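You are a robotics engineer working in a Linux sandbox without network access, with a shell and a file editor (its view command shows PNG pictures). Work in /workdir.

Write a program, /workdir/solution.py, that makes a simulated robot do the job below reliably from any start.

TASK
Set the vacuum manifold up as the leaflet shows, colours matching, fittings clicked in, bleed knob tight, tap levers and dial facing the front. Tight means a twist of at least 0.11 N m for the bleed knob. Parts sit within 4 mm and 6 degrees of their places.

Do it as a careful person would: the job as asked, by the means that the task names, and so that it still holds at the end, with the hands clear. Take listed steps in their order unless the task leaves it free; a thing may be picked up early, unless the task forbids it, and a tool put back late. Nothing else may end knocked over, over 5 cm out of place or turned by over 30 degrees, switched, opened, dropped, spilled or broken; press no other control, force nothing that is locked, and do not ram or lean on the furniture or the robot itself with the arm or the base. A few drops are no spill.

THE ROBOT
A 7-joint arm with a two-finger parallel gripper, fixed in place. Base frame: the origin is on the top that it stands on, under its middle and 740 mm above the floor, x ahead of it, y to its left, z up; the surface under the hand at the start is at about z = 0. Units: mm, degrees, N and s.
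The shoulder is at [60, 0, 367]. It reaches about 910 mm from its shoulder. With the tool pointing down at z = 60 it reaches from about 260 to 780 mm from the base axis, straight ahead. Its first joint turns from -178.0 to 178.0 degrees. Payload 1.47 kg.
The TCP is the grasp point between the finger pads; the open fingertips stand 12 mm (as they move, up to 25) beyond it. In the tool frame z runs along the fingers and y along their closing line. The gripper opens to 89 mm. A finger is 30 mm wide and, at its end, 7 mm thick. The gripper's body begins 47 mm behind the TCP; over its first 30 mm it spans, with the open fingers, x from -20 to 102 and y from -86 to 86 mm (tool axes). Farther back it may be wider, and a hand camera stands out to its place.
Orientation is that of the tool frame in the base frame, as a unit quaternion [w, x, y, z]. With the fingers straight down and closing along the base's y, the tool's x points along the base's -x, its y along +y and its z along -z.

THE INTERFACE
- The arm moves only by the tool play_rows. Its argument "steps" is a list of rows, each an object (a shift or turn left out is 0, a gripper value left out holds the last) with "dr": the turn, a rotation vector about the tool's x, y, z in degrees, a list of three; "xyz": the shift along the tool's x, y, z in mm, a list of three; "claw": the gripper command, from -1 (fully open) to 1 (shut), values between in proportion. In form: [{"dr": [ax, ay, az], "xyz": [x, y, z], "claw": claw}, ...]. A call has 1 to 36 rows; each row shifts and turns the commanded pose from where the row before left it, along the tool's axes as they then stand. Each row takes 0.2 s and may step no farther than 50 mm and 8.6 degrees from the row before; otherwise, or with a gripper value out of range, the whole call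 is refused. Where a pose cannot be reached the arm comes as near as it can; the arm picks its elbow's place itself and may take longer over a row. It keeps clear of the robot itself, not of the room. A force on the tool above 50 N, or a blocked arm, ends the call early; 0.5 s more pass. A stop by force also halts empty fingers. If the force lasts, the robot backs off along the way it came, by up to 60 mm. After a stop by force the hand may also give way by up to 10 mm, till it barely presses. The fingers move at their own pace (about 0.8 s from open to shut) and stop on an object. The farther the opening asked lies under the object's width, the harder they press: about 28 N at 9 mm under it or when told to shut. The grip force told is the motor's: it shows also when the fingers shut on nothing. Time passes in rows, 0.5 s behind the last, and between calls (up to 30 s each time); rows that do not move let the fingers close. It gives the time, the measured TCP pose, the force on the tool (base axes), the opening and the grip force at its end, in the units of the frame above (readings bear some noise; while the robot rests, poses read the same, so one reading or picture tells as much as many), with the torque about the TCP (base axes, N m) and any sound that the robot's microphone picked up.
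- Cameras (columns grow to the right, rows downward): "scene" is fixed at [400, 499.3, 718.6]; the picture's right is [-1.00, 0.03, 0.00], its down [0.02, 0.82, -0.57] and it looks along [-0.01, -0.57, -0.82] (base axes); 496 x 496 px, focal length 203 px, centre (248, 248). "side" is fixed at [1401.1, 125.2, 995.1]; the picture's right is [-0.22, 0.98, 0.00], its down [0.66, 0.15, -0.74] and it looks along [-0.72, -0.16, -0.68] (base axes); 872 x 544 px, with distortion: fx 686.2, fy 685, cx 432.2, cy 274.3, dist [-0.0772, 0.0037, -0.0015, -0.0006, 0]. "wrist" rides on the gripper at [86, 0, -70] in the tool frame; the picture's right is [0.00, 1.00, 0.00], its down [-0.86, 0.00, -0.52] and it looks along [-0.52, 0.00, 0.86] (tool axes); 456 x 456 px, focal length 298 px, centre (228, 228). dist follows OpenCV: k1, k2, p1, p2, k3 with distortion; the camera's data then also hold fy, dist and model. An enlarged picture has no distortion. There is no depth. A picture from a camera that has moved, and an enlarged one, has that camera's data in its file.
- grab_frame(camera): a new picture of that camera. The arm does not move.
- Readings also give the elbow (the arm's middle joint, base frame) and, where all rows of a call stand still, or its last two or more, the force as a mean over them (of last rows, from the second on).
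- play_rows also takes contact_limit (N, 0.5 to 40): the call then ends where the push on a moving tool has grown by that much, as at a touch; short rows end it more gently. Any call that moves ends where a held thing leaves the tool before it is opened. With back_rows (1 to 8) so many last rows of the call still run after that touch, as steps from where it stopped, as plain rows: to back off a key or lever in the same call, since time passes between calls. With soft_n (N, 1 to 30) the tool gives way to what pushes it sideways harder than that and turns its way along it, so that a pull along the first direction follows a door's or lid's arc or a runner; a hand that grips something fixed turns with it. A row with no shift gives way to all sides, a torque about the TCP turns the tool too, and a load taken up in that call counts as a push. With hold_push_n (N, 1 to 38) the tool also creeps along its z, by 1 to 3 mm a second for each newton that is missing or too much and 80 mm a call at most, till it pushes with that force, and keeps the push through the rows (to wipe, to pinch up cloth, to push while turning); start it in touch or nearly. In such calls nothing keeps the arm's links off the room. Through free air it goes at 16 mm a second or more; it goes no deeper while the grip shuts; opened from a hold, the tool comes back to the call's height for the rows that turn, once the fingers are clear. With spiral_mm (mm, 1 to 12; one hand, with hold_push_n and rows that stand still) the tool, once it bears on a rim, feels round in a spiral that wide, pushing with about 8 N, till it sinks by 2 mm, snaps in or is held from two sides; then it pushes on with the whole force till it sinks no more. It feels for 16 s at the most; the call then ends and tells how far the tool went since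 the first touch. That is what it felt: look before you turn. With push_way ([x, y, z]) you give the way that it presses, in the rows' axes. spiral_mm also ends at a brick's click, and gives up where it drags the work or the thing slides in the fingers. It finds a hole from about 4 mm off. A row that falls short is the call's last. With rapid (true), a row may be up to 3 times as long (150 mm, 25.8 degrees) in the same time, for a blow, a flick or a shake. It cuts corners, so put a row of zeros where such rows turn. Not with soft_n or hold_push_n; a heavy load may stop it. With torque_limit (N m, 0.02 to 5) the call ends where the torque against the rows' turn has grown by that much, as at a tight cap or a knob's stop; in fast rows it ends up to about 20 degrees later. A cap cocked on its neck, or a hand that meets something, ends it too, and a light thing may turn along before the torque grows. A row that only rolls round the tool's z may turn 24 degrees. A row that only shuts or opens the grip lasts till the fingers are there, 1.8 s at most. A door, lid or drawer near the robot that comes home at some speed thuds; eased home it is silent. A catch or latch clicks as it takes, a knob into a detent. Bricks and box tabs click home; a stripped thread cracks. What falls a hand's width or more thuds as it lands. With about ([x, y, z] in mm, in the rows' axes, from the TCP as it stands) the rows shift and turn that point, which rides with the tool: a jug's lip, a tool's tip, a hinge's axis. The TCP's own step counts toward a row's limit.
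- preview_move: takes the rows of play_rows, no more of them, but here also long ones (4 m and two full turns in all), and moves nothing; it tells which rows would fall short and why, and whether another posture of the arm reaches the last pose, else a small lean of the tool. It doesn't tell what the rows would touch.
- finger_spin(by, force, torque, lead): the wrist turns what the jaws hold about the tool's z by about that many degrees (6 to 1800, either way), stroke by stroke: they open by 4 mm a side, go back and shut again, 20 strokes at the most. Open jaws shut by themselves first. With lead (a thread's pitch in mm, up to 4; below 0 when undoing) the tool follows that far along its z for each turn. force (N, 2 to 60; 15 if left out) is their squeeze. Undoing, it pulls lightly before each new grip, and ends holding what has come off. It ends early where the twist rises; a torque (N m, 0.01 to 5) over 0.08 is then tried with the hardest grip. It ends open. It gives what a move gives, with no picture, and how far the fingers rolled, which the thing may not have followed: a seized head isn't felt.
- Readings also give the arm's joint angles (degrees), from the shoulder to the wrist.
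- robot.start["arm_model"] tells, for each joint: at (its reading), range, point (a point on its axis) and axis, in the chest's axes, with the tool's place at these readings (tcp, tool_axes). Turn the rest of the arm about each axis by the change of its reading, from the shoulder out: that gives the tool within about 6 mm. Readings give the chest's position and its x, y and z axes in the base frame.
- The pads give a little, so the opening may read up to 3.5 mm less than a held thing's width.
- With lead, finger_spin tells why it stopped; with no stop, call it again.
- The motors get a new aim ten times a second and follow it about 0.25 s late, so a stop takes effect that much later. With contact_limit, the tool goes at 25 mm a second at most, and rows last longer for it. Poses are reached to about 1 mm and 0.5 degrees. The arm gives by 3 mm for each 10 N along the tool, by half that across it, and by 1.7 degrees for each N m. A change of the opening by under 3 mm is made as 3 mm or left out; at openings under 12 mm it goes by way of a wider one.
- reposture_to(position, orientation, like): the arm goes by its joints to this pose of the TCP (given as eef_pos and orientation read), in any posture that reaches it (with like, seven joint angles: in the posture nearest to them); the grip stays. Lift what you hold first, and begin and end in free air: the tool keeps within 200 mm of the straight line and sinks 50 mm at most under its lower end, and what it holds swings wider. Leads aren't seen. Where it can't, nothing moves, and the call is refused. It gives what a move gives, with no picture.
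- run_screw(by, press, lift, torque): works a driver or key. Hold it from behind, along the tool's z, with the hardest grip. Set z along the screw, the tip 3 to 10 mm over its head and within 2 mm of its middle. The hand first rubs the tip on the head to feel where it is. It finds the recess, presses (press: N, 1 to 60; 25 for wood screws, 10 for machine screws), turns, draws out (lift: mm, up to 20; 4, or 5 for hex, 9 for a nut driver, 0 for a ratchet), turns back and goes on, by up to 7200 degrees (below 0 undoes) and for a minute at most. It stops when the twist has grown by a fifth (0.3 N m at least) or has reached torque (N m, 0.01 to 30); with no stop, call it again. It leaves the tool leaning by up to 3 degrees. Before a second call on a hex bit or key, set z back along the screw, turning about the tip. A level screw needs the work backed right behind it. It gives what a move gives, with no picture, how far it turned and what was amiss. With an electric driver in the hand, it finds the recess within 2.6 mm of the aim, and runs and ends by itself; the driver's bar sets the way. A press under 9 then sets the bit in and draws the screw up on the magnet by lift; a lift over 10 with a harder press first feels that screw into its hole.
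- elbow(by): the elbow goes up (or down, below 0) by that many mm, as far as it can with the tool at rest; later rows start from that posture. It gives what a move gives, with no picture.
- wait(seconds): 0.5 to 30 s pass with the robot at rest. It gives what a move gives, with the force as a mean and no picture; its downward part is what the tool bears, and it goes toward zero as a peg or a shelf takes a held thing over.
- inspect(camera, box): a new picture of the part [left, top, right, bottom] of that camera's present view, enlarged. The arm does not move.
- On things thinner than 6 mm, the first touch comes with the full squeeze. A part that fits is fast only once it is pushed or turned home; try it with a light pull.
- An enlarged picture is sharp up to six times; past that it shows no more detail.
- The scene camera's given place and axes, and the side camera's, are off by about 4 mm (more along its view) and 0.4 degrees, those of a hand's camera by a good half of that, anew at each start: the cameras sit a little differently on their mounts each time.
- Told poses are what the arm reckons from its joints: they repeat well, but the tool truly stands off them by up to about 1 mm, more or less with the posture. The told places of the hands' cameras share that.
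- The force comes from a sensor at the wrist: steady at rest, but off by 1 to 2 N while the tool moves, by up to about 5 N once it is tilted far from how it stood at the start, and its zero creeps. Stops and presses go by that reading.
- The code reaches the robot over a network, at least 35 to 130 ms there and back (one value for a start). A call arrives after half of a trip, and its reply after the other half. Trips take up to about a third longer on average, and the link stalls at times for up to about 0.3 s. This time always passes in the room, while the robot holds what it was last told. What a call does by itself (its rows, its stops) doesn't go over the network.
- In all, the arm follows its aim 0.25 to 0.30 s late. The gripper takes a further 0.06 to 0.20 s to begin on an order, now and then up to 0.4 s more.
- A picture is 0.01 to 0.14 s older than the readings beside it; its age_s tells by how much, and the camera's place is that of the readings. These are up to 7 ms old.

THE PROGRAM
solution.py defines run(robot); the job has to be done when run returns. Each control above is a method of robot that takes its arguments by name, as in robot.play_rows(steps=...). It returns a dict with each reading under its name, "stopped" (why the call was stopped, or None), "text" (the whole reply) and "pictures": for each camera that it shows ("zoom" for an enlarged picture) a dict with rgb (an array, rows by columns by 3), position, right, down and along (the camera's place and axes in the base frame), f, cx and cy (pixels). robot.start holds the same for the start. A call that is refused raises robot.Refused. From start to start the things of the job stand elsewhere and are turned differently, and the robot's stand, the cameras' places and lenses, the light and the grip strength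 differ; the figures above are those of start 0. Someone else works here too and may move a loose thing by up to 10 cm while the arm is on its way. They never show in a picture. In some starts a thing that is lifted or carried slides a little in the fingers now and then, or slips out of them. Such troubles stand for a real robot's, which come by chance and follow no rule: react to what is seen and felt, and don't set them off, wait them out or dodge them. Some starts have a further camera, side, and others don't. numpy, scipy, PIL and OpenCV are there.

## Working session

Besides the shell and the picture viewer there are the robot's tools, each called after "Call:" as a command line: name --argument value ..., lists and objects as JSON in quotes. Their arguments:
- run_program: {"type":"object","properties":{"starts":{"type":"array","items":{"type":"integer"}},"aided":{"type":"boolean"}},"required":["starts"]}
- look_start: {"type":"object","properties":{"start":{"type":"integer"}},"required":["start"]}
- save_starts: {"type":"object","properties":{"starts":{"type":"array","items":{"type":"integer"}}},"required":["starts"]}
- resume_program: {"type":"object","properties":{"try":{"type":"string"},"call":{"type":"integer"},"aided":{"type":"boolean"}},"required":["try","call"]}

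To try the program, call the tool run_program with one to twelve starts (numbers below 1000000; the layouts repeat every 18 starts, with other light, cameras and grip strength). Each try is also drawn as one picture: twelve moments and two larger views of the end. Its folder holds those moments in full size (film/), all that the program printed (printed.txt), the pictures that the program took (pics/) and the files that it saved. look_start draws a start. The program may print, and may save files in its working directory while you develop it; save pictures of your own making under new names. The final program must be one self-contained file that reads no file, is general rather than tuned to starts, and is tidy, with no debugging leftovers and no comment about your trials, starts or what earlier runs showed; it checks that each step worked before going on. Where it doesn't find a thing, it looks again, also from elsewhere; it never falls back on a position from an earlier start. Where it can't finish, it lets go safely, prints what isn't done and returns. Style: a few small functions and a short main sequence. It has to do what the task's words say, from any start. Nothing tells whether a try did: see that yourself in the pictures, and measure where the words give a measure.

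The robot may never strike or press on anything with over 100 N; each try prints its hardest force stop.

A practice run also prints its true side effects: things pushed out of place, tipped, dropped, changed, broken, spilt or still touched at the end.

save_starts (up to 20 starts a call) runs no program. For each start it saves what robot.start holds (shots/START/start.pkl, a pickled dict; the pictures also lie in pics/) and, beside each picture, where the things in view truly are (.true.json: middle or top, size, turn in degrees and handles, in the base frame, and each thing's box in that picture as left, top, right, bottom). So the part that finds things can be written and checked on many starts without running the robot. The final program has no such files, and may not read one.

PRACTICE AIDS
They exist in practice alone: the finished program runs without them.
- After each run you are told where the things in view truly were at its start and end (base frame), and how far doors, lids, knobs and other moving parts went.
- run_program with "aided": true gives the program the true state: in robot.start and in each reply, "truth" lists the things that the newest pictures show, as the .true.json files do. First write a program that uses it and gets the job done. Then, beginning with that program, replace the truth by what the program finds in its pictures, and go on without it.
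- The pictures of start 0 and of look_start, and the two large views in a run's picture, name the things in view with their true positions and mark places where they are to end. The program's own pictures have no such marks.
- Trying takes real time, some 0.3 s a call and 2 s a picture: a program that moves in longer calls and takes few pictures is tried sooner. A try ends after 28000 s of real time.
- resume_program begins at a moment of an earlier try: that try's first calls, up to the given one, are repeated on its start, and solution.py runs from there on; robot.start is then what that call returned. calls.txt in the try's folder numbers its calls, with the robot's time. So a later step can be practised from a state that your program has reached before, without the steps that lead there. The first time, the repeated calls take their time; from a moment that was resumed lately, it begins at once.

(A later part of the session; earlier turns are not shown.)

```bash
cd /workdir; cat src/h_seats.py src/i_steps.py
```

```text
# ---------------------------------------------------------------- where the parts belong

# For each kind: what takes it, the height of its foot there when it is home, and how far the foot is then sunk in.
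SEATS = {
    "carrier": ("manifold", TANK_FLOOR, TANK_RIM - TANK_FLOOR),
    "vial": ("carrier", 4, 28),
    "lid": ("manifold", TANK_RIM - 21, 21),
    "knob": ("manifold", BAR_TOP - 7, 7),
    "nipple": ("manifold", BAR_TOP - 12, 12),
    "gauge": ("manifold", BAR_TOP - 11, 11),
    "tap": ("lid", 43 - 8, 8),
    "cartridge": ("tap", 35 - 8, 8),
}
DROP_IN = ("carrier", "vial", "lid")
# The parts that have to face the front: how far down the fingertips go to turn them, and the width there.
FLATS = {"gauge": ((0, 0, 50), 22), "tap": ((0, -4.7, 12), 22)}


def host(station, part):
    kind = SEATS[part.kind][0]
    return station.manifold if kind == "manifold" else station.part(kind, part.colour)


def seat(station, part):
    """The part's pose when it is home."""
    base = host(station, part)
    x, y = (BAR_X[part.kind], BAR_Y) if part.kind in BAR_X else (0, 0)
    if part.kind in ("vial", "tap"):
        x = PORT_X[part.colour]
    pose = base.pose if base is station.manifold or base.done else seat(station, base)
    return pose @ shift(x, y, SEATS[part.kind][1])


def places(station, part):
    """The poses in which to put the part in, with a cost where it would have to be turned afterwards."""
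    angles = {"lid": [0], "carrier": [0, 180]}.get(part.kind, range(0, 360, 15))
    return [(5 * (angle != 0 and part.kind in FLATS), seat(station, part) @ turn(Z, angle)) for angle in angles]


def offset(station, part):
    """How far the part is from its seat: along x, y and z, and about them."""
    return untwist(inv(seat(station, part)) @ part.pose)


def azimuth(station, part):
    return heading((inv(seat(station, part)) @ part.pose)[:3, 0])


def in_hole(station, part):
    return part.pose is not None and (np.abs(offset(station, part)[:3]) < (5, 5, 9)).all()


def move_with_fittings(station, thing, pose):
    for part in station.parts:
        if host(station, part) is thing and in_hole(station, part):
            move_with_fittings(station, part, pose @ inv(thing.pose) @ part.pose)
    thing.pose = pose


def follow_manifold(station):
    """Looks for the manifold around its last place."""
    manifold = station.manifold
    if station.aim_camera(apply(manifold.pose, (0, BAR_Y, 0)), 520):
        for score, found in sightings(manifold, [station.wide_view()], [])[:1]:
            if score > SURE:
                move_with_fittings(station, manifold, found.pose)


def sight_hole(station, part):
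    """Measures where the part's hole is now: the lid and the carrier have play, and the manifold stands loose."""
    base = station.part("lid") if part.kind == "cartridge" else host(station, part)
    hole = apply(seat(station, part), (0, 0, SEATS[part.kind][2]))
    if part.kind in LARGE:
        hole = apply(base.pose, (0, BAR_Y, BAR_TOP))
    station.arm.open_to(FULLY_OPEN)
    views = station.look_over(hole, 85, (0, 180, 270, 90), 10)
    found = fit(base, views, (3, 3, 0.05, 0.02, 0.02, 1), reaches=(8, 5, 3, 1.5, 0.8)) if views else base
    note_host(station, base, found, views)
    if likeness_in(found, views) < 0.35:
        follow_manifold(station)
        raise Setback(f"the {base} is not where it was")
    move_with_fittings(station, base, found.pose)


def look_at_seat(station, part):
    """Looks for the part in its hole, and notes just how it stands; returns the views of it, if it is there."""
    home = part.at(seat(station, part))
    station.arm.open_to(FULLY_OPEN)
    sides = ((0, 180, 270, 90), 10) if part.kind in DROP_IN else ((225, 315, 270, 180, 0), 40)
    views = station.look_over(home.middle(), 140 if part.kind in LARGE else 60, *sides)
    for view in views:
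        view.colour_blind = part.kind not in DROP_IN
    start = raised(home.pose, 3 * (not part.done and part.kind not in DROP_IN))
    if in_hole(station, part):
        start = start @ turn(Z, azimuth(station, part))
    lean = 0.3 if part.kind in LARGE else 3
    leeway = (4, 4, 3, lean, lean, 2 if part.kind in LARGE else 8 if part.kind in FLATS else 0.1)
    options = []
    for angle in range(0, 360, 20 if part.kind in FLATS else 360) if views else ():
        found = fit(part.at(start @ turn(Z, angle)), views, leeway)
        merit = likeness_in(found, views) * sum(edge_support(found, view, 0.2) for view in views)
        options.append((merit * (1.1 if abs(wrap(angle)) < 30 else 1), found))
    for _, found in ranked(options)[:1]:
        note_seen(station, part, found, views)
        if likeness_in(found, views) > 0.48:
            part.pose = found.pose
            return views
    return []

# ---------------------------------------------------------------- taking and leaving

def hover(station, part, grasp):
    station.arm.open_to(grasp.wide)
    pose = grasp.settled(part) @ grasp.tool
    station.travel(pose, max(50, 95 - hand_floor(pose, grasp.wide)))


def grip(station, part, grasp):
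    """Goes down onto a part from just above it and shuts the fingers on it."""
    arm, pose = station.arm, part.pose @ grasp.tool
    arm.move(raised(pose, 12), 10, contact_limit=8)
    arm.move(pose, 3, contact_limit=8)
    arm.open_to(0)
    if abs(arm.width - grasp.width + 1) > 3.5:
        arm.open_to(grasp.wide)
        raise Setback(f"the fingers did not shut on the {part} as they should")
    grasp.tool = grasp.first = grasp.tool @ twist(untwist(inv(pose) @ arm.pose) * (1, 0, 1, 0, 1, 0))
    station.held, station.grasp, station.taken_from, part.handled = part, grasp, part.pose, True


def pick(station, part, grasp, views):
    """Takes a loose part and lifts it till it is free to go."""
    arm = station.arm
    hover(station, part, grasp)
    view = station.close_view(part.cloud())
    found = resting_fit(part, views + [view], (3, 1.5, 0.8))
    note_hover(station, found, view)
    if likeness_in(found, [view]) < 0.4 and view.shows(found.cloud()).mean() > 0.5:
        raise Setback(f"the {part} has moved")
    part.pose, grasp.swivel = grasp.settled(squared(found)), None
    grip(station, part, grasp)
    arm.move(raised(arm.pose, 15), 5)
    way = (station.cluttered_room().way_out(arm.width, station.load()) - arm.pose)[:3, 3]
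    if way.any():
        arm.move(shift(way) @ arm.pose, 5, contact_limit=8)
        station.taken_from = shift(way) @ station.taken_from


def has_slid(station):
    """Sees how the part sits in the fingers now, and tells whether that has changed much."""
    station.check_hold()
    grasp, view = station.grasp, station.close_view(station.held.cloud())
    before = station.held.at(view.tool @ inv(grasp.tool))
    found = fit_in_hand(before, view)
    note_grasp(station, view, before, found)
    grasp.tool = inv(found.pose) @ view.tool
    return np.abs(untwist(inv(before.pose) @ found.pose)).max() > 2


def bring_over(station, place, height):
    """Brings the held part well above a place, and tells whether it is still held as it was."""
    station.travel(place @ station.grasp.tool, max(height + 30, 110 - place[2, 3]))
    return not has_slid(station)


def release(station):
    arm = station.arm
    arm.open_to(station.grasp.leave)
    station.held = None
    arm.move(raised(arm.pose, 20), 5)
    arm.move(raised(arm.pose, 40))


def put_down(station, place):
    """Puts the held part down on the bench."""
    arm, grasp, pose = station.arm, station.grasp, station.arm.pose
    if np.linalg.norm((pose - place @ grasp.tool)[:2, 3]) > 3 or pose[2, 3] > (place @ grasp.tool)[2, 3] + 20:
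        bring_over(station, place, 20)
        fits = access(station.cluttered_room(), station.held.at(place), grasp, LEAVING)[1]
        pose = place @ (grasp.tool if fits else grasp.first)
        station.travel(pose, 110)
        arm.move(raised(pose, 30), 15)
    arm.slide(raised(arm.pose, (place @ grasp.first - arm.pose)[2, 3] - 8), 3, contact_limit=4)
    station.check_hold()
    release(station)


def back_off(station):
    """After a setback: puts a part that is still held back where it came from, and lifts the hand clear."""
    arm = station.arm
    with suppress(Setback):
        if station.held:
            station.check_hold()
            station.grasp.leave = station.grasp.wide
            if arm.pose[2, 3] > (station.taken_from @ station.grasp.first)[2, 3] + 20:
                arm.slide(raised(arm.pose, 25), 4, contact_limit=10)
            put_down(station, station.taken_from)
    with suppress(Setback):
        if station.held:
            arm.slide(raised(arm.pose, -hand_floor(arm.pose, arm.width)), 4, contact_limit=4)
            station.held.pose = arm.pose @ inv(station.grasp.tool)
            release(station)
    with suppress(Setback):
        arm.move(raised(arm.pose, np.clip(110 - hand_floor(arm.pose, arm.width), 40, 110)), 10)
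        arm.open_to(FULLY_OPEN)


# ---------------------------------------------------------------- putting in

def carry(station, place):
    """Brings the held part over its hole. If it slides in the fingers, the hand may have to stand another way there."""
    part, grasp = station.held, station.grasp
    for _ in range(4):
        if bring_over(station, place, SEATS[part.kind][2]):
            return place
        _, leave, place = best_place(station.cluttered_room(), part, grasp, places(station, part))
        if place is None:
            break
        grasp.leave = leave
    raise Setback(f"the {part} has slid too far in the fingers")


def lower(station, place):
    """Lowers the held part till it touches something, and returns its height above the place."""
    arm = station.arm
    station.check_hold()
    height = station.held.pose[2, 3] - place[2, 3]
    if arm.slide(raised(arm.pose, -height - 7), 2 + max(height, 0) // 12, contact_limit=4):
        raise Setback(f"there is nothing under the {station.held}")
    station.check_hold()
    note(station, place, "down")
    return station.held.pose[2, 3] - place[2, 3]


def lift_out(station, place, height):
    """Lifts the held part till its foot is so high over its hole. Tells whether it came, rather than holding on."""
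    arm = station.arm
    rise = (place @ station.grasp.tool - arm.pose)[2, 3] + SEATS[station.held.kind][2] + height
    return rise <= 0 or arm.slide(raised(arm.pose, rise), 3, contact_limit=7)


def enters(station, place, aside):
    """Lowers the held part so much beside the place, and tells whether it has gone into its hole."""
    arm, kind = station.arm, station.held.kind
    if not lift_out(station, place, 5):
        lower(station, place)
        return True
    arm.move(shift(aside) @ raised(place @ station.grasp.tool, SEATS[kind][2] + 5), 5, contact_limit=7)
    left = lower(station, place)
    if kind == "cartridge":
        return arm.press(19, 3.3) > 2.2 and arm.pushed > 7
    if kind != "knob" and left > 2.5 and arm.rub() > 1:
        left = lower(station, place)
    return kind == "knob" or left < min(0.55 * SEATS[kind][2], 8)


def insert(station, place):
    """Puts the held part into its hole, trying round about if it lands on the rim."""
    arm, part = station.arm, station.held
    place = carry(station, place)
    note_state(station, f"{part} over")
    arm.heard.clear()
    for number in range(11):
        if enters(station, place, 1.1 * number ** 0.5 * turn(Z, 137.5 * number)[:3, 0]) or arm.clicked():
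            break
        if (number % 4 == 1 or part.kind == "cartridge") and lift_out(station, place, 10):
            place = carry(station, place)
    else:
        raise Setback(f"the {part} does not go in")
    release(station)
    facing = np.abs(untwist(inv(seat(station, part)) @ place)).max() < 1 and slant(place @ station.grasp.tool) < 12
    part.pose = place if part.kind in FLATS else seat(station, part)
    part.square = part.kind not in FLATS or (facing and station.grasp.width == FLATS[part.kind][1])
    part.done = part.kind in DROP_IN or arm.clicked()


def plan(station, part, aside):
    """The grasp with which to move a part, where to, and whether that is its hole rather than a stop on the way."""
    room, goals = station.cluttered_room(part), places(station, part)
    cost, grasp, place = NO_WAY if aside else plan_transfer(room, part, grasps(part), goals)
    if cost > 5.5 + 5 * (part.kind in FLATS) and part.detours < 3:
        _, way_round, stop = plan_detour(room, station.manifold, part, goals, min(cost + 2, 22))
        if way_round:
            return way_round, stop, False
    return grasp, place, True


def make_room(station, part):
    """Moves the loose part that lies nearest to this one out of the way."""
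    tree = cKDTree(part.cloud())
    near = [(-tree.query(other.cloud())[0].min() - 25 * other.detours, other) for other in station.known(part)
            if other in station.parts and not in_hole(station, other)]
    if not near or ranked(near)[0][0] < -70:
        raise Setback(f"the fingers cannot get at the {part}")
    other = ranked(near)[0][1]
    other.detours += 1
    bring(station, other, aside=True)


def bring(station, part, aside=False):
    """Takes a loose part to its hole, or else to where it can be gripped better."""
    if not aside:
        sight_hole(station, part)
    views = station.examine(part) or look_at_seat(station, part) or station.search(part)
    part.done, part.square = False, part.kind not in FLATS
    if in_hole(station, part):
        return
    part.pose = squared(part).pose
    grasp, place, direct = plan(station, part, aside)
    if grasp is None:
        return None if aside else make_room(station, part)
    note_plan(station, part, grasp, place, direct)
    station.tried += [grasp.settled(part) @ grasp.tool, place @ grasp.tool]
    pick(station, part, grasp, views)
    if direct:
        insert(station, place)
    else:
        put_down(station, place)
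        part.detours += 1
    del station.tried[-2:]


# ---------------------------------------------------------------- making fast

def from_above(station, part, tip, opening, yaws, turns=(0,)):
    """The tool's best pose on a part in its hole, pointing down with its tip at a spot, with room for some turns."""
    room, options = station.room(part), []
    for yaw in yaws:
        tool = shift(tip) @ turn(Z, yaw) @ turn(Y, 180) @ shift(0, 0, -fingertip(opening))
        poses = [part.pose @ turn(Z, angle) @ tool for angle in turns]
        first = room.posture(poses[0])
        if first is not None and room.posture(poses[-1], first) is not None:
            gap = min(room.gap(pose, opening, 10) for pose in poses)
            if gap > 0.5:
                options.append((gap - abs(first[6] - station.arm.joints[6]) / 200, tool))
    if not options:
        raise Setback(f"the fingers cannot get at the {part}")
    return ranked(options)[0][1]


def turn_to_front(station, part):
    """Grips a fitting that stands in its hole by its flat faces, and turns it."""
    arm, (tip, width), askew = station.arm, FLATS[part.kind], azimuth(station, part)
    back, seen = np.clip(-askew, -100, 100), apply(part.pose, tip)
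    part.pose = seat(station, part) @ shift(0, 0, 1.5 * (not part.done)) @ turn(Z, askew)
    goal = part.pose @ turn(Z, back)
    tool = from_above(station, part, tip, width + 10, (0, 180), np.linspace(0, back, 13))
    grasp = Grasp(tool, width, width + 16, width + 10)
    part.pose = shift((seen - apply(part.pose, tip)) * (0.5, 0.5, 0)) @ part.pose
    hover(station, part, grasp)
    grip(station, part, grasp)
    station.held = None
    turned = all(arm.slide(goal @ tool, contact_limit=15, torque_limit=0.5) for _ in range(2))
    note(station, goal, "turned")
    release(station)
    part.pose, part.square = goal, turned and back == -askew


def push_home(station, part):
    """Presses a part into its hole with the shut fingertips, no harder than it takes to click, and sets it upright."""
    arm, points = station.arm, CLOUDS[part.kind]
    top = points[np.linalg.norm(points[:, :2], axis=1) < 10, 2].max()
    lean = part.pose[:3, 2] * (top, top, 0) * (part.kind == "cartridge")
    part.pose = seat(station, part) @ turn(Z, azimuth(station, part))
    pose = shift(lean) @ part.pose @ from_above(station, part, (0, 0, top), 0, range(0, 360, 30))
    arm.open_to(0)
    station.travel(pose, 60)
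    arm.move(raised(pose, 14), 10, contact_limit=6)
    arm.heard.clear()
    if arm.slide(raised(pose, -6), 2, contact_limit=4) or arm.pose[2, 3] > pose[2, 3] + 9:
        part.pose = None
        raise Setback(f"the {part} does not stand in its hole")
    height = (arm.pose - pose)[2, 3]
    height -= arm.press(8 if part.kind in DROP_IN else 39, aside=-lean)
    part.done = arm.clicked() or height < 2
    note_pushed(station, height, lean)
    arm.move(raised(arm.pose, 50), 10)


def tighten(station, knob):
    """Screws the knob in by short strokes, for which the hand has room beside the tank, till it twice resists.

    If it never does and can be lifted, it has missed its thread and is put in again.
    """
    arm, resisted = station.arm, 0
    knob.pose = seat(station, knob)
    grasp = Grasp(from_above(station, knob, (0, 0, 18), 42, (90, 270), (-20, 20)), 27.6, 42, 42)
    pose = knob.pose @ grasp.tool
    hover(station, knob, grasp)
    arm.move(raised(pose, 4), 6, contact_limit=8)
    for stroke in range(64):
        arm.move(raised(pose, max(4 - stroke / 9, 0)) @ turn(Z, -20), contact_limit=10)
        arm.call("finger_spin", by=40, force=15, torque=0.15, lead=1)
        resisted = resisted + 1 if "torque asked for" in arm.text else 0
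        if resisted == 2:
            note(station, None, f"tight after {stroke}")
            knob.done = True
            arm.move(pose, contact_limit=10)
            arm.move(raised(pose, 70), 10)
            return
    knob.pose = raised(knob.pose, 6)
    grip(station, knob, grasp)
    if arm.slide(raised(arm.pose, 10), 2, contact_limit=6):
        insert(station, seat(station, knob))
    else:
        release(station)


# ---------------------------------------------------------------- the job

def advance(station, part):
    """Does the next thing that the part needs. Tells whether it is finished."""
    if not in_hole(station, part):
        bring(station, part)
    elif part.kind == "vial":
        return True
    elif not look_at_seat(station, part):
        part.pose = None
        raise Setback(f"the {part} is not seen in its hole")
    elif part.kind in FLATS and (not part.square or abs(azimuth(station, part)) > (7 if part.done else 5)):
        turn_to_front(station, part)
    elif not part.done or offset(station, part)[2] > 3.5:
        (tighten if part.kind == "knob" else push_home)(station, part)
    else:
        part.pose = seat(station, part) @ twist(offset(station, part) * (1, 1, 0, 0, 0, 1) * (part.kind in LARGE))
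        return True
    return False


def persist(station, step, *arguments, tries=14):
    """Repeats a step till it tells that it is finished, backing off after each setback."""
    for _ in range(tries):
        try:
            if step(station, *arguments):
                return True
        except Setback as setback:
            print(f"Trying again: {setback}.")
            back_off(station)
    return False


def run(robot):
    station = Station(robot)
    to_do = list(station.parts)
    if persist(station, Station.take_stock, tries=3):
        while to_do and persist(station, advance, to_do[0]):
            to_do.pop(0)
    back_off(station)
    print("Not done: " + ", ".join(map(str, to_do)) if to_do else "The manifold is set up.")
```

```bash
cd /workdir; ls runs | tail -12; ls runs/042_start63 | grep state | head -40; grep -n "blue vial" runs/042_start63/printed.txt | head; cat dev/log.sh; cat dev/state.sh; cat dev/probes.py
```

```text
041_start17
041_start3
041_start4
041_start7
042_start58
042_start59
042_start60
042_start61
042_start62
042_start63
042_start64
042_start65
state_0071_carrier.pkl
state_0109_carrier_over.pkl
state_0123_red_vial.pkl
state_0156_red_vial_over.pkl
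state_0164_yellow_vial.pkl
state_0198_yellow_vial_over.pkl
state_0203_green_vial.pkl
state_0234_green_vial_over.pkl
state_0242_blue_vial.pkl
state_0275_blue_vial_over.pkl
state_0404_blue_vial_over.pkl
state_0409_lid.pkl
state_0441_lid_over.pkl
state_0454_knob.pkl
state_0495_knob_over.pkl
state_0625_nipple.pkl
state_0704_nipple_over.pkl
state_0745_gauge.pkl
state_0783_gauge_over.pkl
state_0872_red_tap.pkl
state_0902_red_tap_over.pkl
state_0944_yellow_tap.pkl
state_0977_yellow_tap_over.pkl
state_1019_green_tap.pkl
state_1056_green_tap_over.pkl
state_1099_blue_tap.pkl
state_1134_blue_tap_over.pkl
state_1175_red_cartridge.pkl
state_1212_red_cartridge_over.pkl
state_1235_yellow_cartridge.pkl
state_1315_yellow_cartridge_over.pkl
state_1363_green_cartridge.pkl
state_1436_green_cartridge_over.pkl
state_1489_blue_cartridge.pkl
state_1526_blue_cartridge_over.pkl
29:blue vial #260 direct slants 0 0 w 18.6 32.6  lik 0.89 at [ 150. -186.   30.]
67:Trying again: the blue vial does not go in.
71:blue vial #386 direct slants 0 0 w 18.6 32.6  lik 0.88 at [ 151. -187.   30.]
#!/bin/bash
# log.sh run from to
grep -v '^ *\. \|^$\|setback at' /workdir/runs/$1/printed.txt | sed 's/(stopped in row \([0-9]*\): the force on the tool changed.*/(touch in row \1)/; s/stops so far: [0-9]*, the hardest at//' | cut -c1-140 | sed -n "/$2/,/$3/p" | head -${4:-60}
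#!/bin/bash
# state.sh file.pkl -> /tmp/state.py
echo "STATE='$(gzip -c $1 | base64 -w0)'" > /tmp/state.py; echo $1
import glob,re,sys,collections
for pat in sys.argv[1:]:
  for f in sorted(glob.glob(f'/workdir/runs/{pat}_start*/printed.txt')):
    cur=None; D=collections.OrderedDict(); S=collections.Counter()
    for l in open(f):
        m=re.match(r'(\w* ?\w+) #\d+ (direct|DETOUR)',l)
        if m: cur=m[1]; D.setdefault(cur,0)
        elif l.startswith('    down') and cur: D[cur]+=1
        elif l.startswith('Trying again') and 'purpose' not in l: S[f'{cur}:'+l[14:50].strip()]+=1
    print(f.split('/')[-2].ljust(12),' '.join((k.split()[-1][:3] if k.split()[0] not in('yellow','green','blue') else '')+str(v) for k,v in D.items()),'|',dict(S) if len(S)<4 else len(S))
```

```bash
cd /workdir; sed -n 1,85p runs/042_start63/printed.txt | cut -c1-170; python3 dev/probes.py 042 040 038
```

```text
stock missing [] lens [-1.35 -0.47 -0.88  0.06  0.22  0.28]
  host manifold [ 0.  -0.1 -0. ] lik 0.91 2
carrier #84 direct slants 0 0 w 16 30  lik 0.76 at [-284.   38.   38.]
    hover lik 0.80 shown 1.00
    held 0.22 SLID [ 1.2  4.8 -1.1] 0.68
    held 0.66 SLID [-1.3  1.8  1. ] 0.87
    down [ 0.9  0.1 -0.1] F [-0.7  0.3  0.6] w 14.0 row 11: touch
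    seen [ 1.5 -0.4 -1.3  0.  -0.1  0. ] lik 0.85 2
  host carrier [-0.1 -0.  -0.2] lik 0.89 2
red vial #142 direct slants 0 0 w 18.6 32.6  lik 0.86 at [79. 74. 30.]
    hover lik 0.97 shown 1.00
    held 0.83 
    down [-0.2  0.3 23.3] F [-0.2  0.3  1.1] w 18.0 row 4: touch
      . [-0.1  0.4  0.1] [-1.2 -1.6 -3.4] [-0.9 -1.2 -3. ]  
    down [-0.7 -1.5 -0.6] F [0.1 0.4 1.3] w 18.0 row 9: touch
  host carrier [-0.4 -0.8  0.5] lik 0.86 2
yellow vial #184 direct slants 8 8 w 18.6 32.6  lik 0.91 at [311. 167.  30.]
    hover lik 0.99 shown 1.00
    held 0.44 
    down [-0.1  0.4 -0.7] F [-0.4 -0.2  0.5] w 18.0 row 10: touch
  host carrier [-0.3  0.1  0.2] lik 0.82 2
green vial #219 direct slants 0 0 w 18.6 32.6  lik 0.87 at [137.  72.  30.]
    hover lik 0.98 shown 1.00
    held 0.55 SLID [-0.7  0.9  1. ] 0.90
    down [ 0.3  0.7 22.9] F [0.2 0.3 1.4] w 18.0 row 5: touch
      . [0.3 0.1 0.5] [-2.2 -1.2 -4. ] [-1.1 -1.  -3. ]  
    down [-2.  -1.7 -1.1] F [-0.1 -0.1  1.1] w 17.6 row 9: touch
  host carrier [-2.1  0.2 -0.8] lik 0.82 2
blue vial #260 direct slants 0 0 w 18.6 32.6  lik 0.89 at [ 150. -186.   30.]
    hover lik 0.98 shown 1.00
    held 0.86 
    down [-0.7  1.1 26. ] F [-0.1  0.4  0.5] w 18.4 row 4: touch
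      . [2.7 0.7 1.9] [-0.5 -0.5 -1.9] [-1.2 -0.9 -3. ]  
    down [-0.8  0.7 24.1] F [1.4 0.9 0.8] w 18.4 row 2: touch
    down [-0.4  1.2 25.6] F [-0.1  0.3  0.4] w 18.4 row 4: touch
      . [3.1 0.5 2.2] [-1.  -0.8 -1.6] [-1.2 -0.9 -3. ]  
    down [-1.   0.4 24. ] F [1.  0.7 1.1] w 18.4 row 2: touch
    held 0.81 
    down [ 0.6 -0.9 26.1] F [-0.3  0.3  1. ] w 18.4 row 4: touch
      . [1.3 2.1 3.2] [-1.1 -1.4 -1.9] [-1.2 -0.9 -3. ]  
    down [-0.8 -2.6 23.9] F [0.1 1.9 1.7] w 18.4 row 2: touch
    down [ 0.8  2.8 27.9] F [0.  0.4 1.1] w 18.4 row 3: touch
      . [0.3 0.2 0.2] [-1.4 -1.  -3.6] [-1.2 -0.9 -3. ]  
    down [-0.7  1.9 23.5] F [-0.1  0.4  0.5] w 18.4 row 2: touch
    down [-0.9 -1.2 23.8] F [1.8 0.3 0.6] w 18.4 row 5: touch
      . [ 1.6 -1.   8.1] [-0.1 -0.2  0. ] [-1.2 -0.9 -3. ]  
    down [ 1.3 -1.4 26.4] F [0.  0.3 0.6] w 18.4 row 4: touch
      . [0.7 0.  3. ] [ 0.  -0.5 -2.8] [-1.2 -0.9 -3. ]  
    down [ 0.2 -1.8 23.7] F [-0.5  1.1  1.3] w 18.4 row 3: touch
    held 0.76 
    down [-1.1  2.5 27.7] F [0.2 0.1 0.9] w 18.4 row 4: touch
      . [3.  0.6 0. ] [-0.4 -1.3 -3.6] [-1.2 -0.9 -3. ]  
    down [-1.   1.4 23.6] F [1.  0.1 1. ] w 18.4 row 2: touch
    down [-1.3 -2.6 27.3] F [0.5 0.3 0.5] w 18.4 row 4: touch
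      . [2.4 1.9 3.5] [-0.7  0.4 -1.4] [-1.2 -0.9 -3. ]  
    down [-1.1 -1.1 23.3] F [3.7 1.6 1.2] w 18.4 row 3: touch
    down [ 2.4  1.6 26.7] F [0.2 0.2 0.3] w 18.4 row 4: touch
      . [0.6 0.3 0.1] [-1.7 -0.4 -3. ] [-1.2 -0.9 -3. ]  
    down [-0.2  1.2 23.4] F [0.2 0.2 0.3] w 18.4 row 3: touch
    down [-2.7  1.  26.6] F [0.4 0.2 0.4] w 18.4 row 4: touch
      . [3.8 0.3 2.9] [ 0.4 -0.6 -1.2] [-1.2 -0.9 -3. ]  
    down [-1.1  0.7 23. ] F [3.1 0.6 0.9] w 18.4 row 3: touch
    held 0.56 
    down [ 1.9 -3.6 27.2] F [0.2 0.2 1.1] w 18.4 row 4: touch
      . [1.5 2.7 2.4] [-1.3  0.  -3. ] [-1.2 -0.9 -3. ]  
    down [-0.1 -2.5 23.3] F [0.6 1.6 1.5] w 18.4 row 3: touch
Trying again: the blue vial does not go in.
  (setback at #354)
    held 0.51 
  host carrier [ 0.3 -1.8  0.4] lik 0.85 2
blue vial #386 direct slants 0 0 w 18.6 32.6  lik 0.88 at [ 151. -187.   30.]
    hover lik 0.98 shown 1.00
    held 0.65 
    down [-0.1 -0.2  0.7] F [-0.1  0.2  0.8] w 17.6 row 10: touch
  host manifold [-0.1  0.1  0.1] lik 0.74 2
lid #427 direct slants 0 0 w 13.5 27.5  lik 0.92 at [-181.  -34.   32.]
    hover lik 0.91 shown 0.83
    held 0.88 
    down [ 0.2 -0.1 -0.3] F [-0.4 -0.2 -2.1] w 12.2 row 9: touch
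    seen [ 0.4 -0.1 -0.8 -0.  -0.   0.2] lik 0.95 2
  host manifold [-0.3 -0.1 -0.1] lik 0.76 2
knob #472 direct slants 0 0 w 27.6 41.6  lik 0.88 at [  84. -137.   25.]
    hover lik 0.69 shown 1.00
    held 0.18 SLID [-2.  -3.4 -0.5] 0.86
    held 0.81 
042_start58  car1 via1 1 2 1 lid1 kno1 nip1 gau1 tap1 1 2 1 car3 1 1 3 | {}
042_start59  car1 via2 1 1 1 lid1 kno1 nip2 gau4 tap1 1 1 1 car1 2 1 2 | {}
042_start60  car1 via1 2 3 2 lid1 kno1 nip1 gau1 tap1 1 2 1 car1 1 5 2 | {'carrier:the hand was held up (stopped in row': 2, 'yellow cartridge:the hand was held up (stopped in row': 1}
042_start61  car1 via2 1 4 1 lid1 kno1 nip2 gau2 tap2 1 1 2 car1 1 2 1 | {'yellow cartridge:the fingers did not shut on the yell': 1}
042_start62  car1 via1 1 2 1 lid1 kno1 nip2 gau2 tap2 1 1 2 car1 1 1 1 | {'carrier:the carrier has moved.': 1}
042_start63  car1 via2 1 2 22 lid1 kno1 nip2 gau1 tap1 1 2 1 car1 1 1 1 | {'blue vial:the blue vial does not go in.': 1}
042_start64  car1 via1 1 1 1 lid1 kno1 nip1 gau23 tap1 2 1 1 car1 1 3 1 | {'gauge:the hand was held up (stopped in row': 1, 'gauge:the gauge does not go in.': 2}
042_start65  car1 via1 2 2 2 lid1 kno1 nip2 gau1 tap1 3 1 1 car1 3 3 3 | {}
040_start1   car1 via1 2 2 1 lid1 kno1 nip5 gau5 tap1 1 2 1 car1 1 1 1 | {'gauge:the fingers did not shut on the gaug': 6}
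040_start11  car1 via1 1 1 1 lid2 kno1 nip2 gau2 tap1 1 1 1 car3 1 1 5 | {'nipple:the arm was held up (the held thing': 1}
040_start13  car1 via1 1 2 1 lid1 kno1 nip1 gau4 tap1 1 1 1 car1 1 1 1 | {'carrier:there is no clear way to go.': 4, 'green cartridge:the fingers did not shut on the gree': 1}
040_start14  car1 via2 2 1 lid1 kno1 nip1 gau2 tap1 1 1 1 car1 3 1 1 | {'red vial:the yellow vial is nowhere to be see': 9, 'green tap:there is no clear way to go.': 1, 'green tap:the lid is not where it was.': 1}
040_start2   car1 via1 1 1 2 lid1 kno1 nip1 gau1 tap1 2 1 1 car1 1 1 1 | {'nipple:the hand was held up (stopped in row': 1}
040_start5   car1 via9 2 10 1 lid1 kno1 nip1 gau1 tap1 2 1 1 car1 2 1 3 | {'red cartridge:the arm was held up (the held thing': 1, 'yellow cartridge:the hand was held up (stopped in row': 1}
040_start8   car3 via1 2 1 2 lid1 kno1 nip1 gau1 tap2 1 1 1 car1 1 1 1 | {'green tap:the hand was held up (stopped in row': 1}
040_start9   car2 via1 2 1 1 lid1 kno1 nip2 gau1 tap2 2 1 1 car1 3 3 1 | {}
038_start0   car1 via2 2 1 2 lid1 kno1 nip2 gau1 tap1 1 2 1 car1 1 1 1 | {'green cartridge:there is no clear way to go.': 1, 'blue cartridge:there is no clear way to go.': 1}
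038_start12  car1 via2 1 3 2 lid1 kno1 nip1 gau1 tap1 2 1 1 1 | 4
038_start16  car1 via1 1 1 2 lid1 kno1 nip1 gau1 tap1 2 1 1 car1 1 1 1 | {'nipple:the hand was held up (stopped in row': 1}
038_start17  car1 via1 2 1 2 lid0 kno1 nip1 gau2 | {'lid:there is no way out from under the r': 9}
038_start3   car0 lid1 kno1 nip2 gau1 tap2 1 1 1 car1 0 | 5
038_start4   car0 lid1 kno1 nip3 gau2 tap1 1 1 1 car2 3 1 1 | {'carrier:there is no way out from under the r': 9}
038_start6   car1 via2 1 1 1 lid1 kno1 nip1 gau1 tap1 1 2 2 car1 3 1 2 | {}
038_start7   car2 via2 1 1 2 lid1 kno1 nip1 gau1 tap1 2 2 1 car1 2 1 | {'yellow cartridge:the fingers cannot get at the green': 9}
```

```bash
cd /workdir; dev/log.sh 042_start64 "^gauge" "^red tap" 90; ls runs/042_start64 | grep -i "gauge" | tr '\n' ' '; cat dev/kview.py; cat dev/lib.py | head -60
```

```text
gauge #624 DETOUR slants 0 0 w 40 54  lik 0.79 at [ 248. -187.   11.]
    hover lik 0.81 shown 1.00
    held 0.62 SLID [-1.1  1.5  0.4] 0.84
  host manifold [ 0.   0.1 -0. ] lik 0.64 2
gauge #664 direct slants 52 38 w 40 54  lik 0.81 at [  91. -280.   11.]
    hover lik 0.72 shown 1.00
Trying again: the hand was held up (stopped in row 4: the held thing left the tool; the commanded pose is now the measured one).
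  host manifold [ 0.5 -0.2 -0. ] lik 0.63 2
gauge #707 DETOUR slants 0 0 w 40 54  lik 0.78 at [ 132. -230.   11.]
    hover lik 0.68 shown 1.00
    held 0.67 SLID [-1.   1.2  0.4] 0.83
  host manifold [-0.4  0.1  0. ] lik 0.62 2
gauge #750 direct slants 60 30 w 40 54  lik 0.78 at [  90. -281.   10.]
    hover lik 0.81 shown 1.00
    held 0.61 
    down [ 0.8 -0.1 10.2] F [-0.6 -0.2  0.2] w 39.2 row 4: touch
    down [ 0.2  0.9 10.2] F [-0.5  0.1  0.8] w 39.2 row 5: touch
    held 0.62 
    down [ 1.5 -1.8  9.8] F [-1.1 -0.1  1.3] w 39.2 row 5: touch
    down [2.3 1.6 9.2] F [-0.6  0.3 -0.1] w 39.2 row 5: touch
    down [-1.6 -0.3  9.3] F [-1.1 -0.2  0.2] w 39.2 row 4: touch
    down [ 2.6 -0.4  9.2] F [-1.1 -0.5  0.7] w 38.7 row 5: touch
    held 0.40 
    down [-0.5  2.4  9.3] F [-1.1 -0.5  0.7] w 38.7 row 5: touch
    down [-1.  -2.7  9.3] F [-0.7 -0.2  0.4] w 38.7 row 5: touch
    down [3.7 1.7 8.8] F [-0.8  0.5  0.5] w 38.7 row 5: touch
    down [-1.9  1.3  9. ] F [-0.8 -0.2  0.5] w 38.7 row 5: touch
    held 0.38 SLID [-1.  -1.1 -0.8] 0.62
    down [ 1.3 -3.4 10.2] F [-1.2 -0.4  0.4] w 38.7 row 5: touch
Trying again: the gauge does not go in.
    held 0.50 
  host manifold [ 0.2  0.1 -0. ] lik 0.62 2
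gauge #873 direct slants 38 52 w 40 54  lik 0.80 at [  93. -280.   10.]
    hover lik 0.76 shown 1.00
    held 0.62 SLID [ 1.7 -0.3  1.4] 0.83
    down [ 0.5  0.3 11.9] F [-1.   0.7  0.3] w 39.6 row 4: touch
    down [ 0.1  0.4 11.8] F [-0.8  0.7  0.4] w 39.6 row 4: touch
    held 0.60 SLID [ 0.  -1.2 -1.3] 0.84
    down [ 0.9 -0.7 12.7] F [-1.2  0.4 -0.2] w 39.6 row 4: touch
    down [ 1.6  2.1 11.8] F [-1.   0.8 -0.4] w 39.6 row 4: touch
    down [-2.  -0.4 12. ] F [-0.6  0.4 -0.1] w 39.6 row 4: touch
    down [ 2.6 -0.7 11.8] F [-1.2  0.8  0.2] w 39.2 row 4: touch
    held 0.27 SLID [-1.9 -2.  -4.3] 0.88
    held 0.90 
    down [-0.8  1.6 10.7] F [-1.3  0.1  0.5] w 39.2 row 4: touch
    down [-1.7 -3.3 10.8] F [-1.3  0.1 -0.3] w 39.2 row 4: touch
    down [3.7 1.  9.7] F [-1.   0.7  0.9] w 39.2 row 5: touch
    down [-1.8  1.3 10.4] F [-1.5  0.1  0.2] w 39.2 row 4: touch
    held 0.89 
    down [ 2.  -1.8 10.3] F [-1.4  0.   0.3] w 39.2 row 4: touch
Trying again: the gauge does not go in.
    held 0.47 SLID [-0.1 -0.5 -1.1] 0.88
  host manifold [-0.1  0.1 -0.1] lik 0.64 2
gauge #994 direct slants 38 52 w 40 54  lik 0.82 at [  96. -280.   11.]
    hover lik 0.80 shown 1.00
    held 0.76 
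    down [-0.   0.9  1.1] F [-1.5  0.3  1.4] w 40.0 row 7: touch
    seen [   0.8   -0.2    0.8    0.4    0.2 -165. ] lik 0.66 2
    turned [-0.2  0.2  1.1] F [ 0.9  1.  -0.2] w 22.0 
    seen [ -1.8   3.1   0.9   2.9   4.8 -64.5] lik 0.79 2
    turned [ 0.2 -0.1  0.4] F [-0.2 -0.2  0.1] w 22.0 
    seen [ 1.3 -1.1  0.9 -0.7 -1.7  0.1] lik 0.78 2
    pushed to 0.0 lean [-0.  0.  0.] SNAP
    seen [-0.5 -0.6 -0.5 -0.4  1.2  0.6] lik 0.78 2
  host lid [-0.2  0.2  0.1] lik 0.98 2
red tap #1113 direct slants 0 0 w 22 36  lik 0.86 at [250.  31.  27.]
k0631_hover_gauge.pkl k0641_held_gauge.pkl k0675_hover_gauge.pkl k0715_hover_gauge.pkl k0727_held_gauge.pkl k0761_hover_gauge.pkl k0773_held_gauge.pkl k0788_held_gauge.pkl k0812_held_gauge.pkl k0836_held_gauge.pkl k0850_held_gauge.pkl k0880_hover_gauge.pkl k0891_held_gauge.pkl k0905_held_gauge.pkl k0929_held_gauge.pkl k0932_held_gauge.pkl k0956_held_gauge.pkl k0968_held_gauge.pkl k0998_hover_gauge.pkl k1009_held_gauge.pkl k1026_seen_gauge.pkl k1049_seen_gauge.pkl k1071_seen_gauge.pkl k1096_seen_gauge.pkl state_0604_gauge.pkl state_0773_gauge_over.pkl state_0891_gauge_over.pkl state_1009_gauge_over.pkl v032_gauge_hover.jpg v033_gauge_held.jpg v034_gauge_hover.jpg v035_gauge_hover.jpg v036_gauge_held.jpg v037_gauge_hover.jpg v038_gauge_held.jpg v039_gauge_held.jpg v040_gauge_held.jpg v041_gauge_held.jpg v042_gauge_held.jpg v043_gauge_hover.jpg v044_gauge_held.jpg v045_gauge_held.jpg v046_gauge_held.jpg v047_gauge_held.jpg v048_gauge_held.jpg v049_gauge_held.jpg v050_gauge_hover.jpg v051_gauge_held.jpg v052_gauge_seen.jpg v053_gauge_seen.jpg v054_gauge_seen.jpg v055_gauge_seen.jpg v056_gauge_seen.jpg v057_gauge_seen.jpg v058_gauge_seen.jpg v059_gauge_seen.jpg exec(open('/workdir/dev/tv.py').read())
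def K(f):
    d=pickle.load(open(f,'rb')); vs=[unpack(p,d['lens'],d['tint']) for p in d['views']]; return d,vs,Thing(d['kind'],d['colour'],d['pose'])
if __name__=='__main__':
    ims=[]
    for f in sys.argv[2:]:
        d,vs,t=K(f)
        for v in vs:
            im=overlay(v,[t]); im=cv2.resize(im,(456,456),interpolation=cv2.INTER_AREA); cv2.putText(im,f.split('start')[1][:-4],(30,12),0,.45,(255,255,0),1); ims.append(im)
    mont(ims,'/tmp/m.png',int(sys.argv[1]),None if int(sys.argv[1])<4 else 380)
__name__='lib'
for _f in ('reach','near'): exec(open(f'/workdir/dev/{_f}.py').read())
```

```bash
cd /workdir; rm -f /tmp/m.png; R=runs/042_start64; OMP_NUM_THREADS=1 python3 dev/kview.py 3 $R/k0773_held_gauge.pkl $R/k0788_held_gauge.pkl $R/k0812_held_gauge.pkl $R/k0891_held_gauge.pkl $R/k0932_held_gauge.pkl $R/k1009_held_gauge.pkl; ls -la /tmp/m.png
```

```text
-rw-r--r-- 1 agent agent 1480023 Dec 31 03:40 /tmp/m.png
```

View /tmp/m.png

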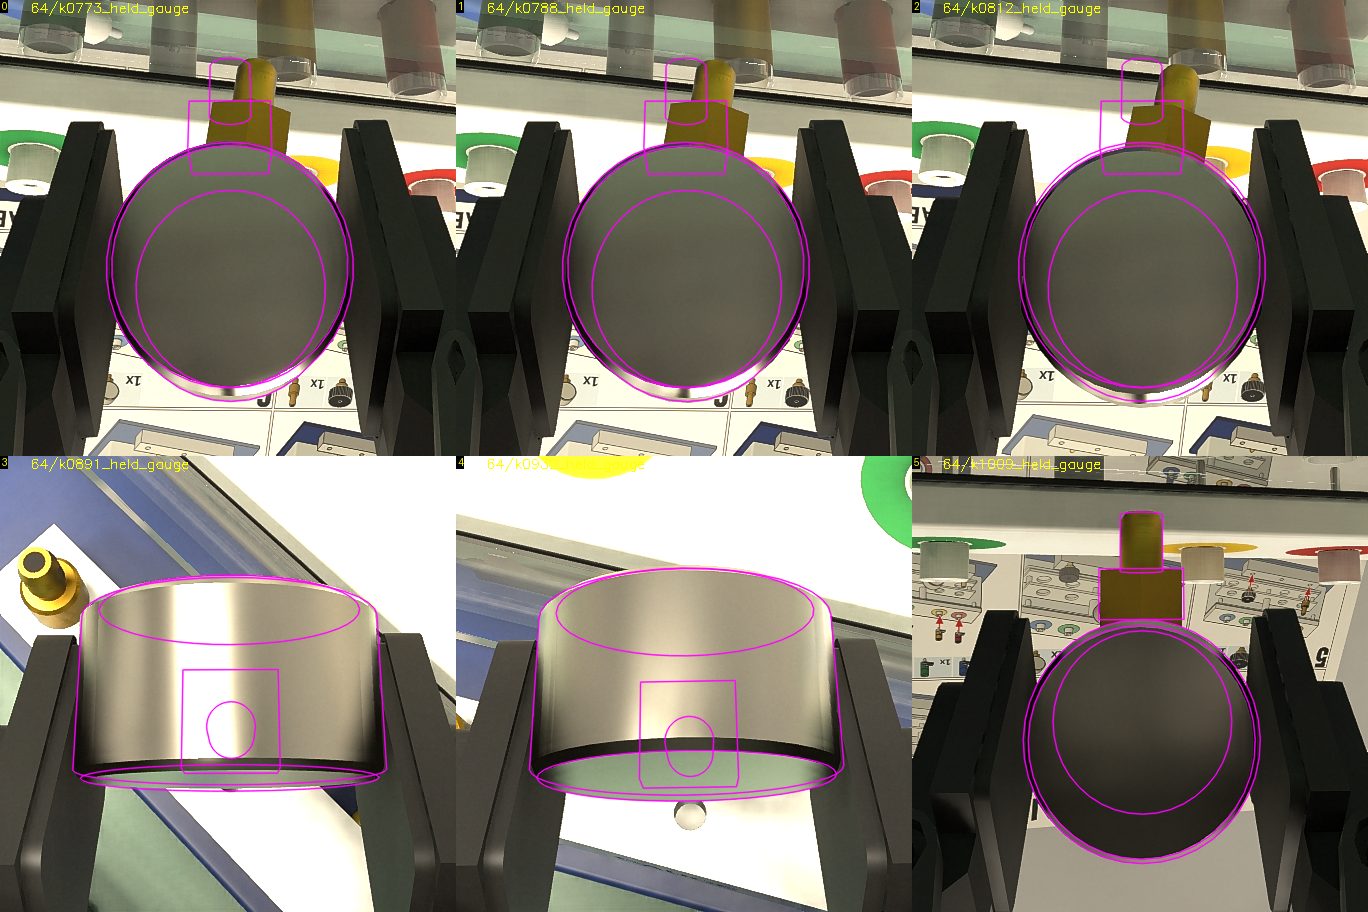

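```bash
cd /workdir; rm -f /tmp/m.png; R=runs/042_start64; OMP_NUM_THREADS=1 python3 dev/kview.py 3 $R/k0761_hover_gauge.pkl $R/k0880_hover_gauge.pkl $R/k0998_hover_gauge.pkl; ls runs/04[02]*/k*held_gauge.pkl runs/038*/k*held_gauge.pkl runs/041*/k*held_gauge.pkl | wc -l; grep -h "^gauge #" runs/04[012]_*/printed.txt runs/038_*/printed.txt | grep direct | cut -c1-60
```

```text
61
gauge #648 direct slants 52 38 w 40 54  lik 0.79 at [ 403. -
gauge #618 direct slants 38 52 w 40 54  lik 0.83 at [ 171. -
gauge #710 direct slants 52 38 w 40 54  lik 0.81 at [ 196. -
gauge #1185 direct slants 45 45 w 40 54  lik 0.84 at [ -68. 
gauge #691 direct slants 52 38 w 40 54  lik 0.84 at [-240.  
gauge #679 direct slants 52 38 w 40 54  lik 0.83 at [ 109. -
gauge #664 direct slants 38 52 w 40 54  lik 0.86 at [  76. -
gauge #657 direct slants 38 52 w 40 54  lik 0.80 at [ 111. -
gauge #821 direct slants 52 38 w 40 54  lik 0.78 at [ 403. -
gauge #833 direct slants 52 38 w 40 54  lik 0.82 at [  92. -
gauge #738 direct slants 30 60 w 40 54  lik 0.84 at [ 229. -
gauge #787 direct slants 15 51 w 22 36  lik 0.60 at [ 127. -
gauge #719 direct slants 45 45 w 40 54  lik 0.84 at [  91. -
gauge #755 direct slants 52 38 w 40 54  lik 0.83 at [ 130. -
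gauge #1305 direct slants 38 52 w 40 54  lik 0.86 at [  26. 
gauge #637 direct slants 38 52 w 40 54  lik 0.82 at [   3. -
gauge #2228 direct slants 52 38 w 40 54  lik 0.79 at [ 135. 
gauge #740 direct slants 38 52 w 40 54  lik 0.84 at [-133. -
gauge #647 direct slants 52 38 w 40 54  lik 0.77 at [ 164. -
gauge #657 direct slants 52 38 w 40 54  lik 0.83 at [ 108. -
gauge #703 direct slants 38 52 w 40 54  lik 0.87 at [   9. -
gauge #632 direct slants 38 52 w 40 54  lik 0.86 at [-133. -
gauge #656 direct slants 38 52 w 40 54  lik 0.84 at [  76. -
gauge #765 direct slants 38 52 w 40 54  lik 0.80 at [ 109. -
gauge #664 direct slants 52 38 w 40 54  lik 0.81 at [  91. -
gauge #750 direct slants 60 30 w 40 54  lik 0.78 at [  90. -
gauge #873 direct slants 38 52 w 40 54  lik 0.80 at [  93. -
gauge #994 direct slants 38 52 w 40 54  lik 0.82 at [  96. -
gauge #654 direct slants 38 52 w 40 54  lik 0.85 at [ 173. -
gauge #656 direct slants 38 52 w 40 54 lik 0.85 at [ 152. -2
gauge #748 direct slants 52 38 w 40 54 lik 0.87 at [ 165. -2
gauge #748 direct slants 30 60 w 40 54 lik 0.86 at [ -13. -2
gauge #888 direct slants 38 52 w 40 54 lik 0.86 at [  27. -1
gauge #706 direct slants 38 52 w 40 54 lik 0.83 at [   4. -2
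gauge #771 direct slants 52 38 w 40 54 lik 0.82 at [   0. -2
gauge #630 direct slants 38 52 w 40 54 lik 0.85 at [   9. -2
gauge #623 direct slants 38 52 w 40 54 lik 0.85 at [-131. -2
```

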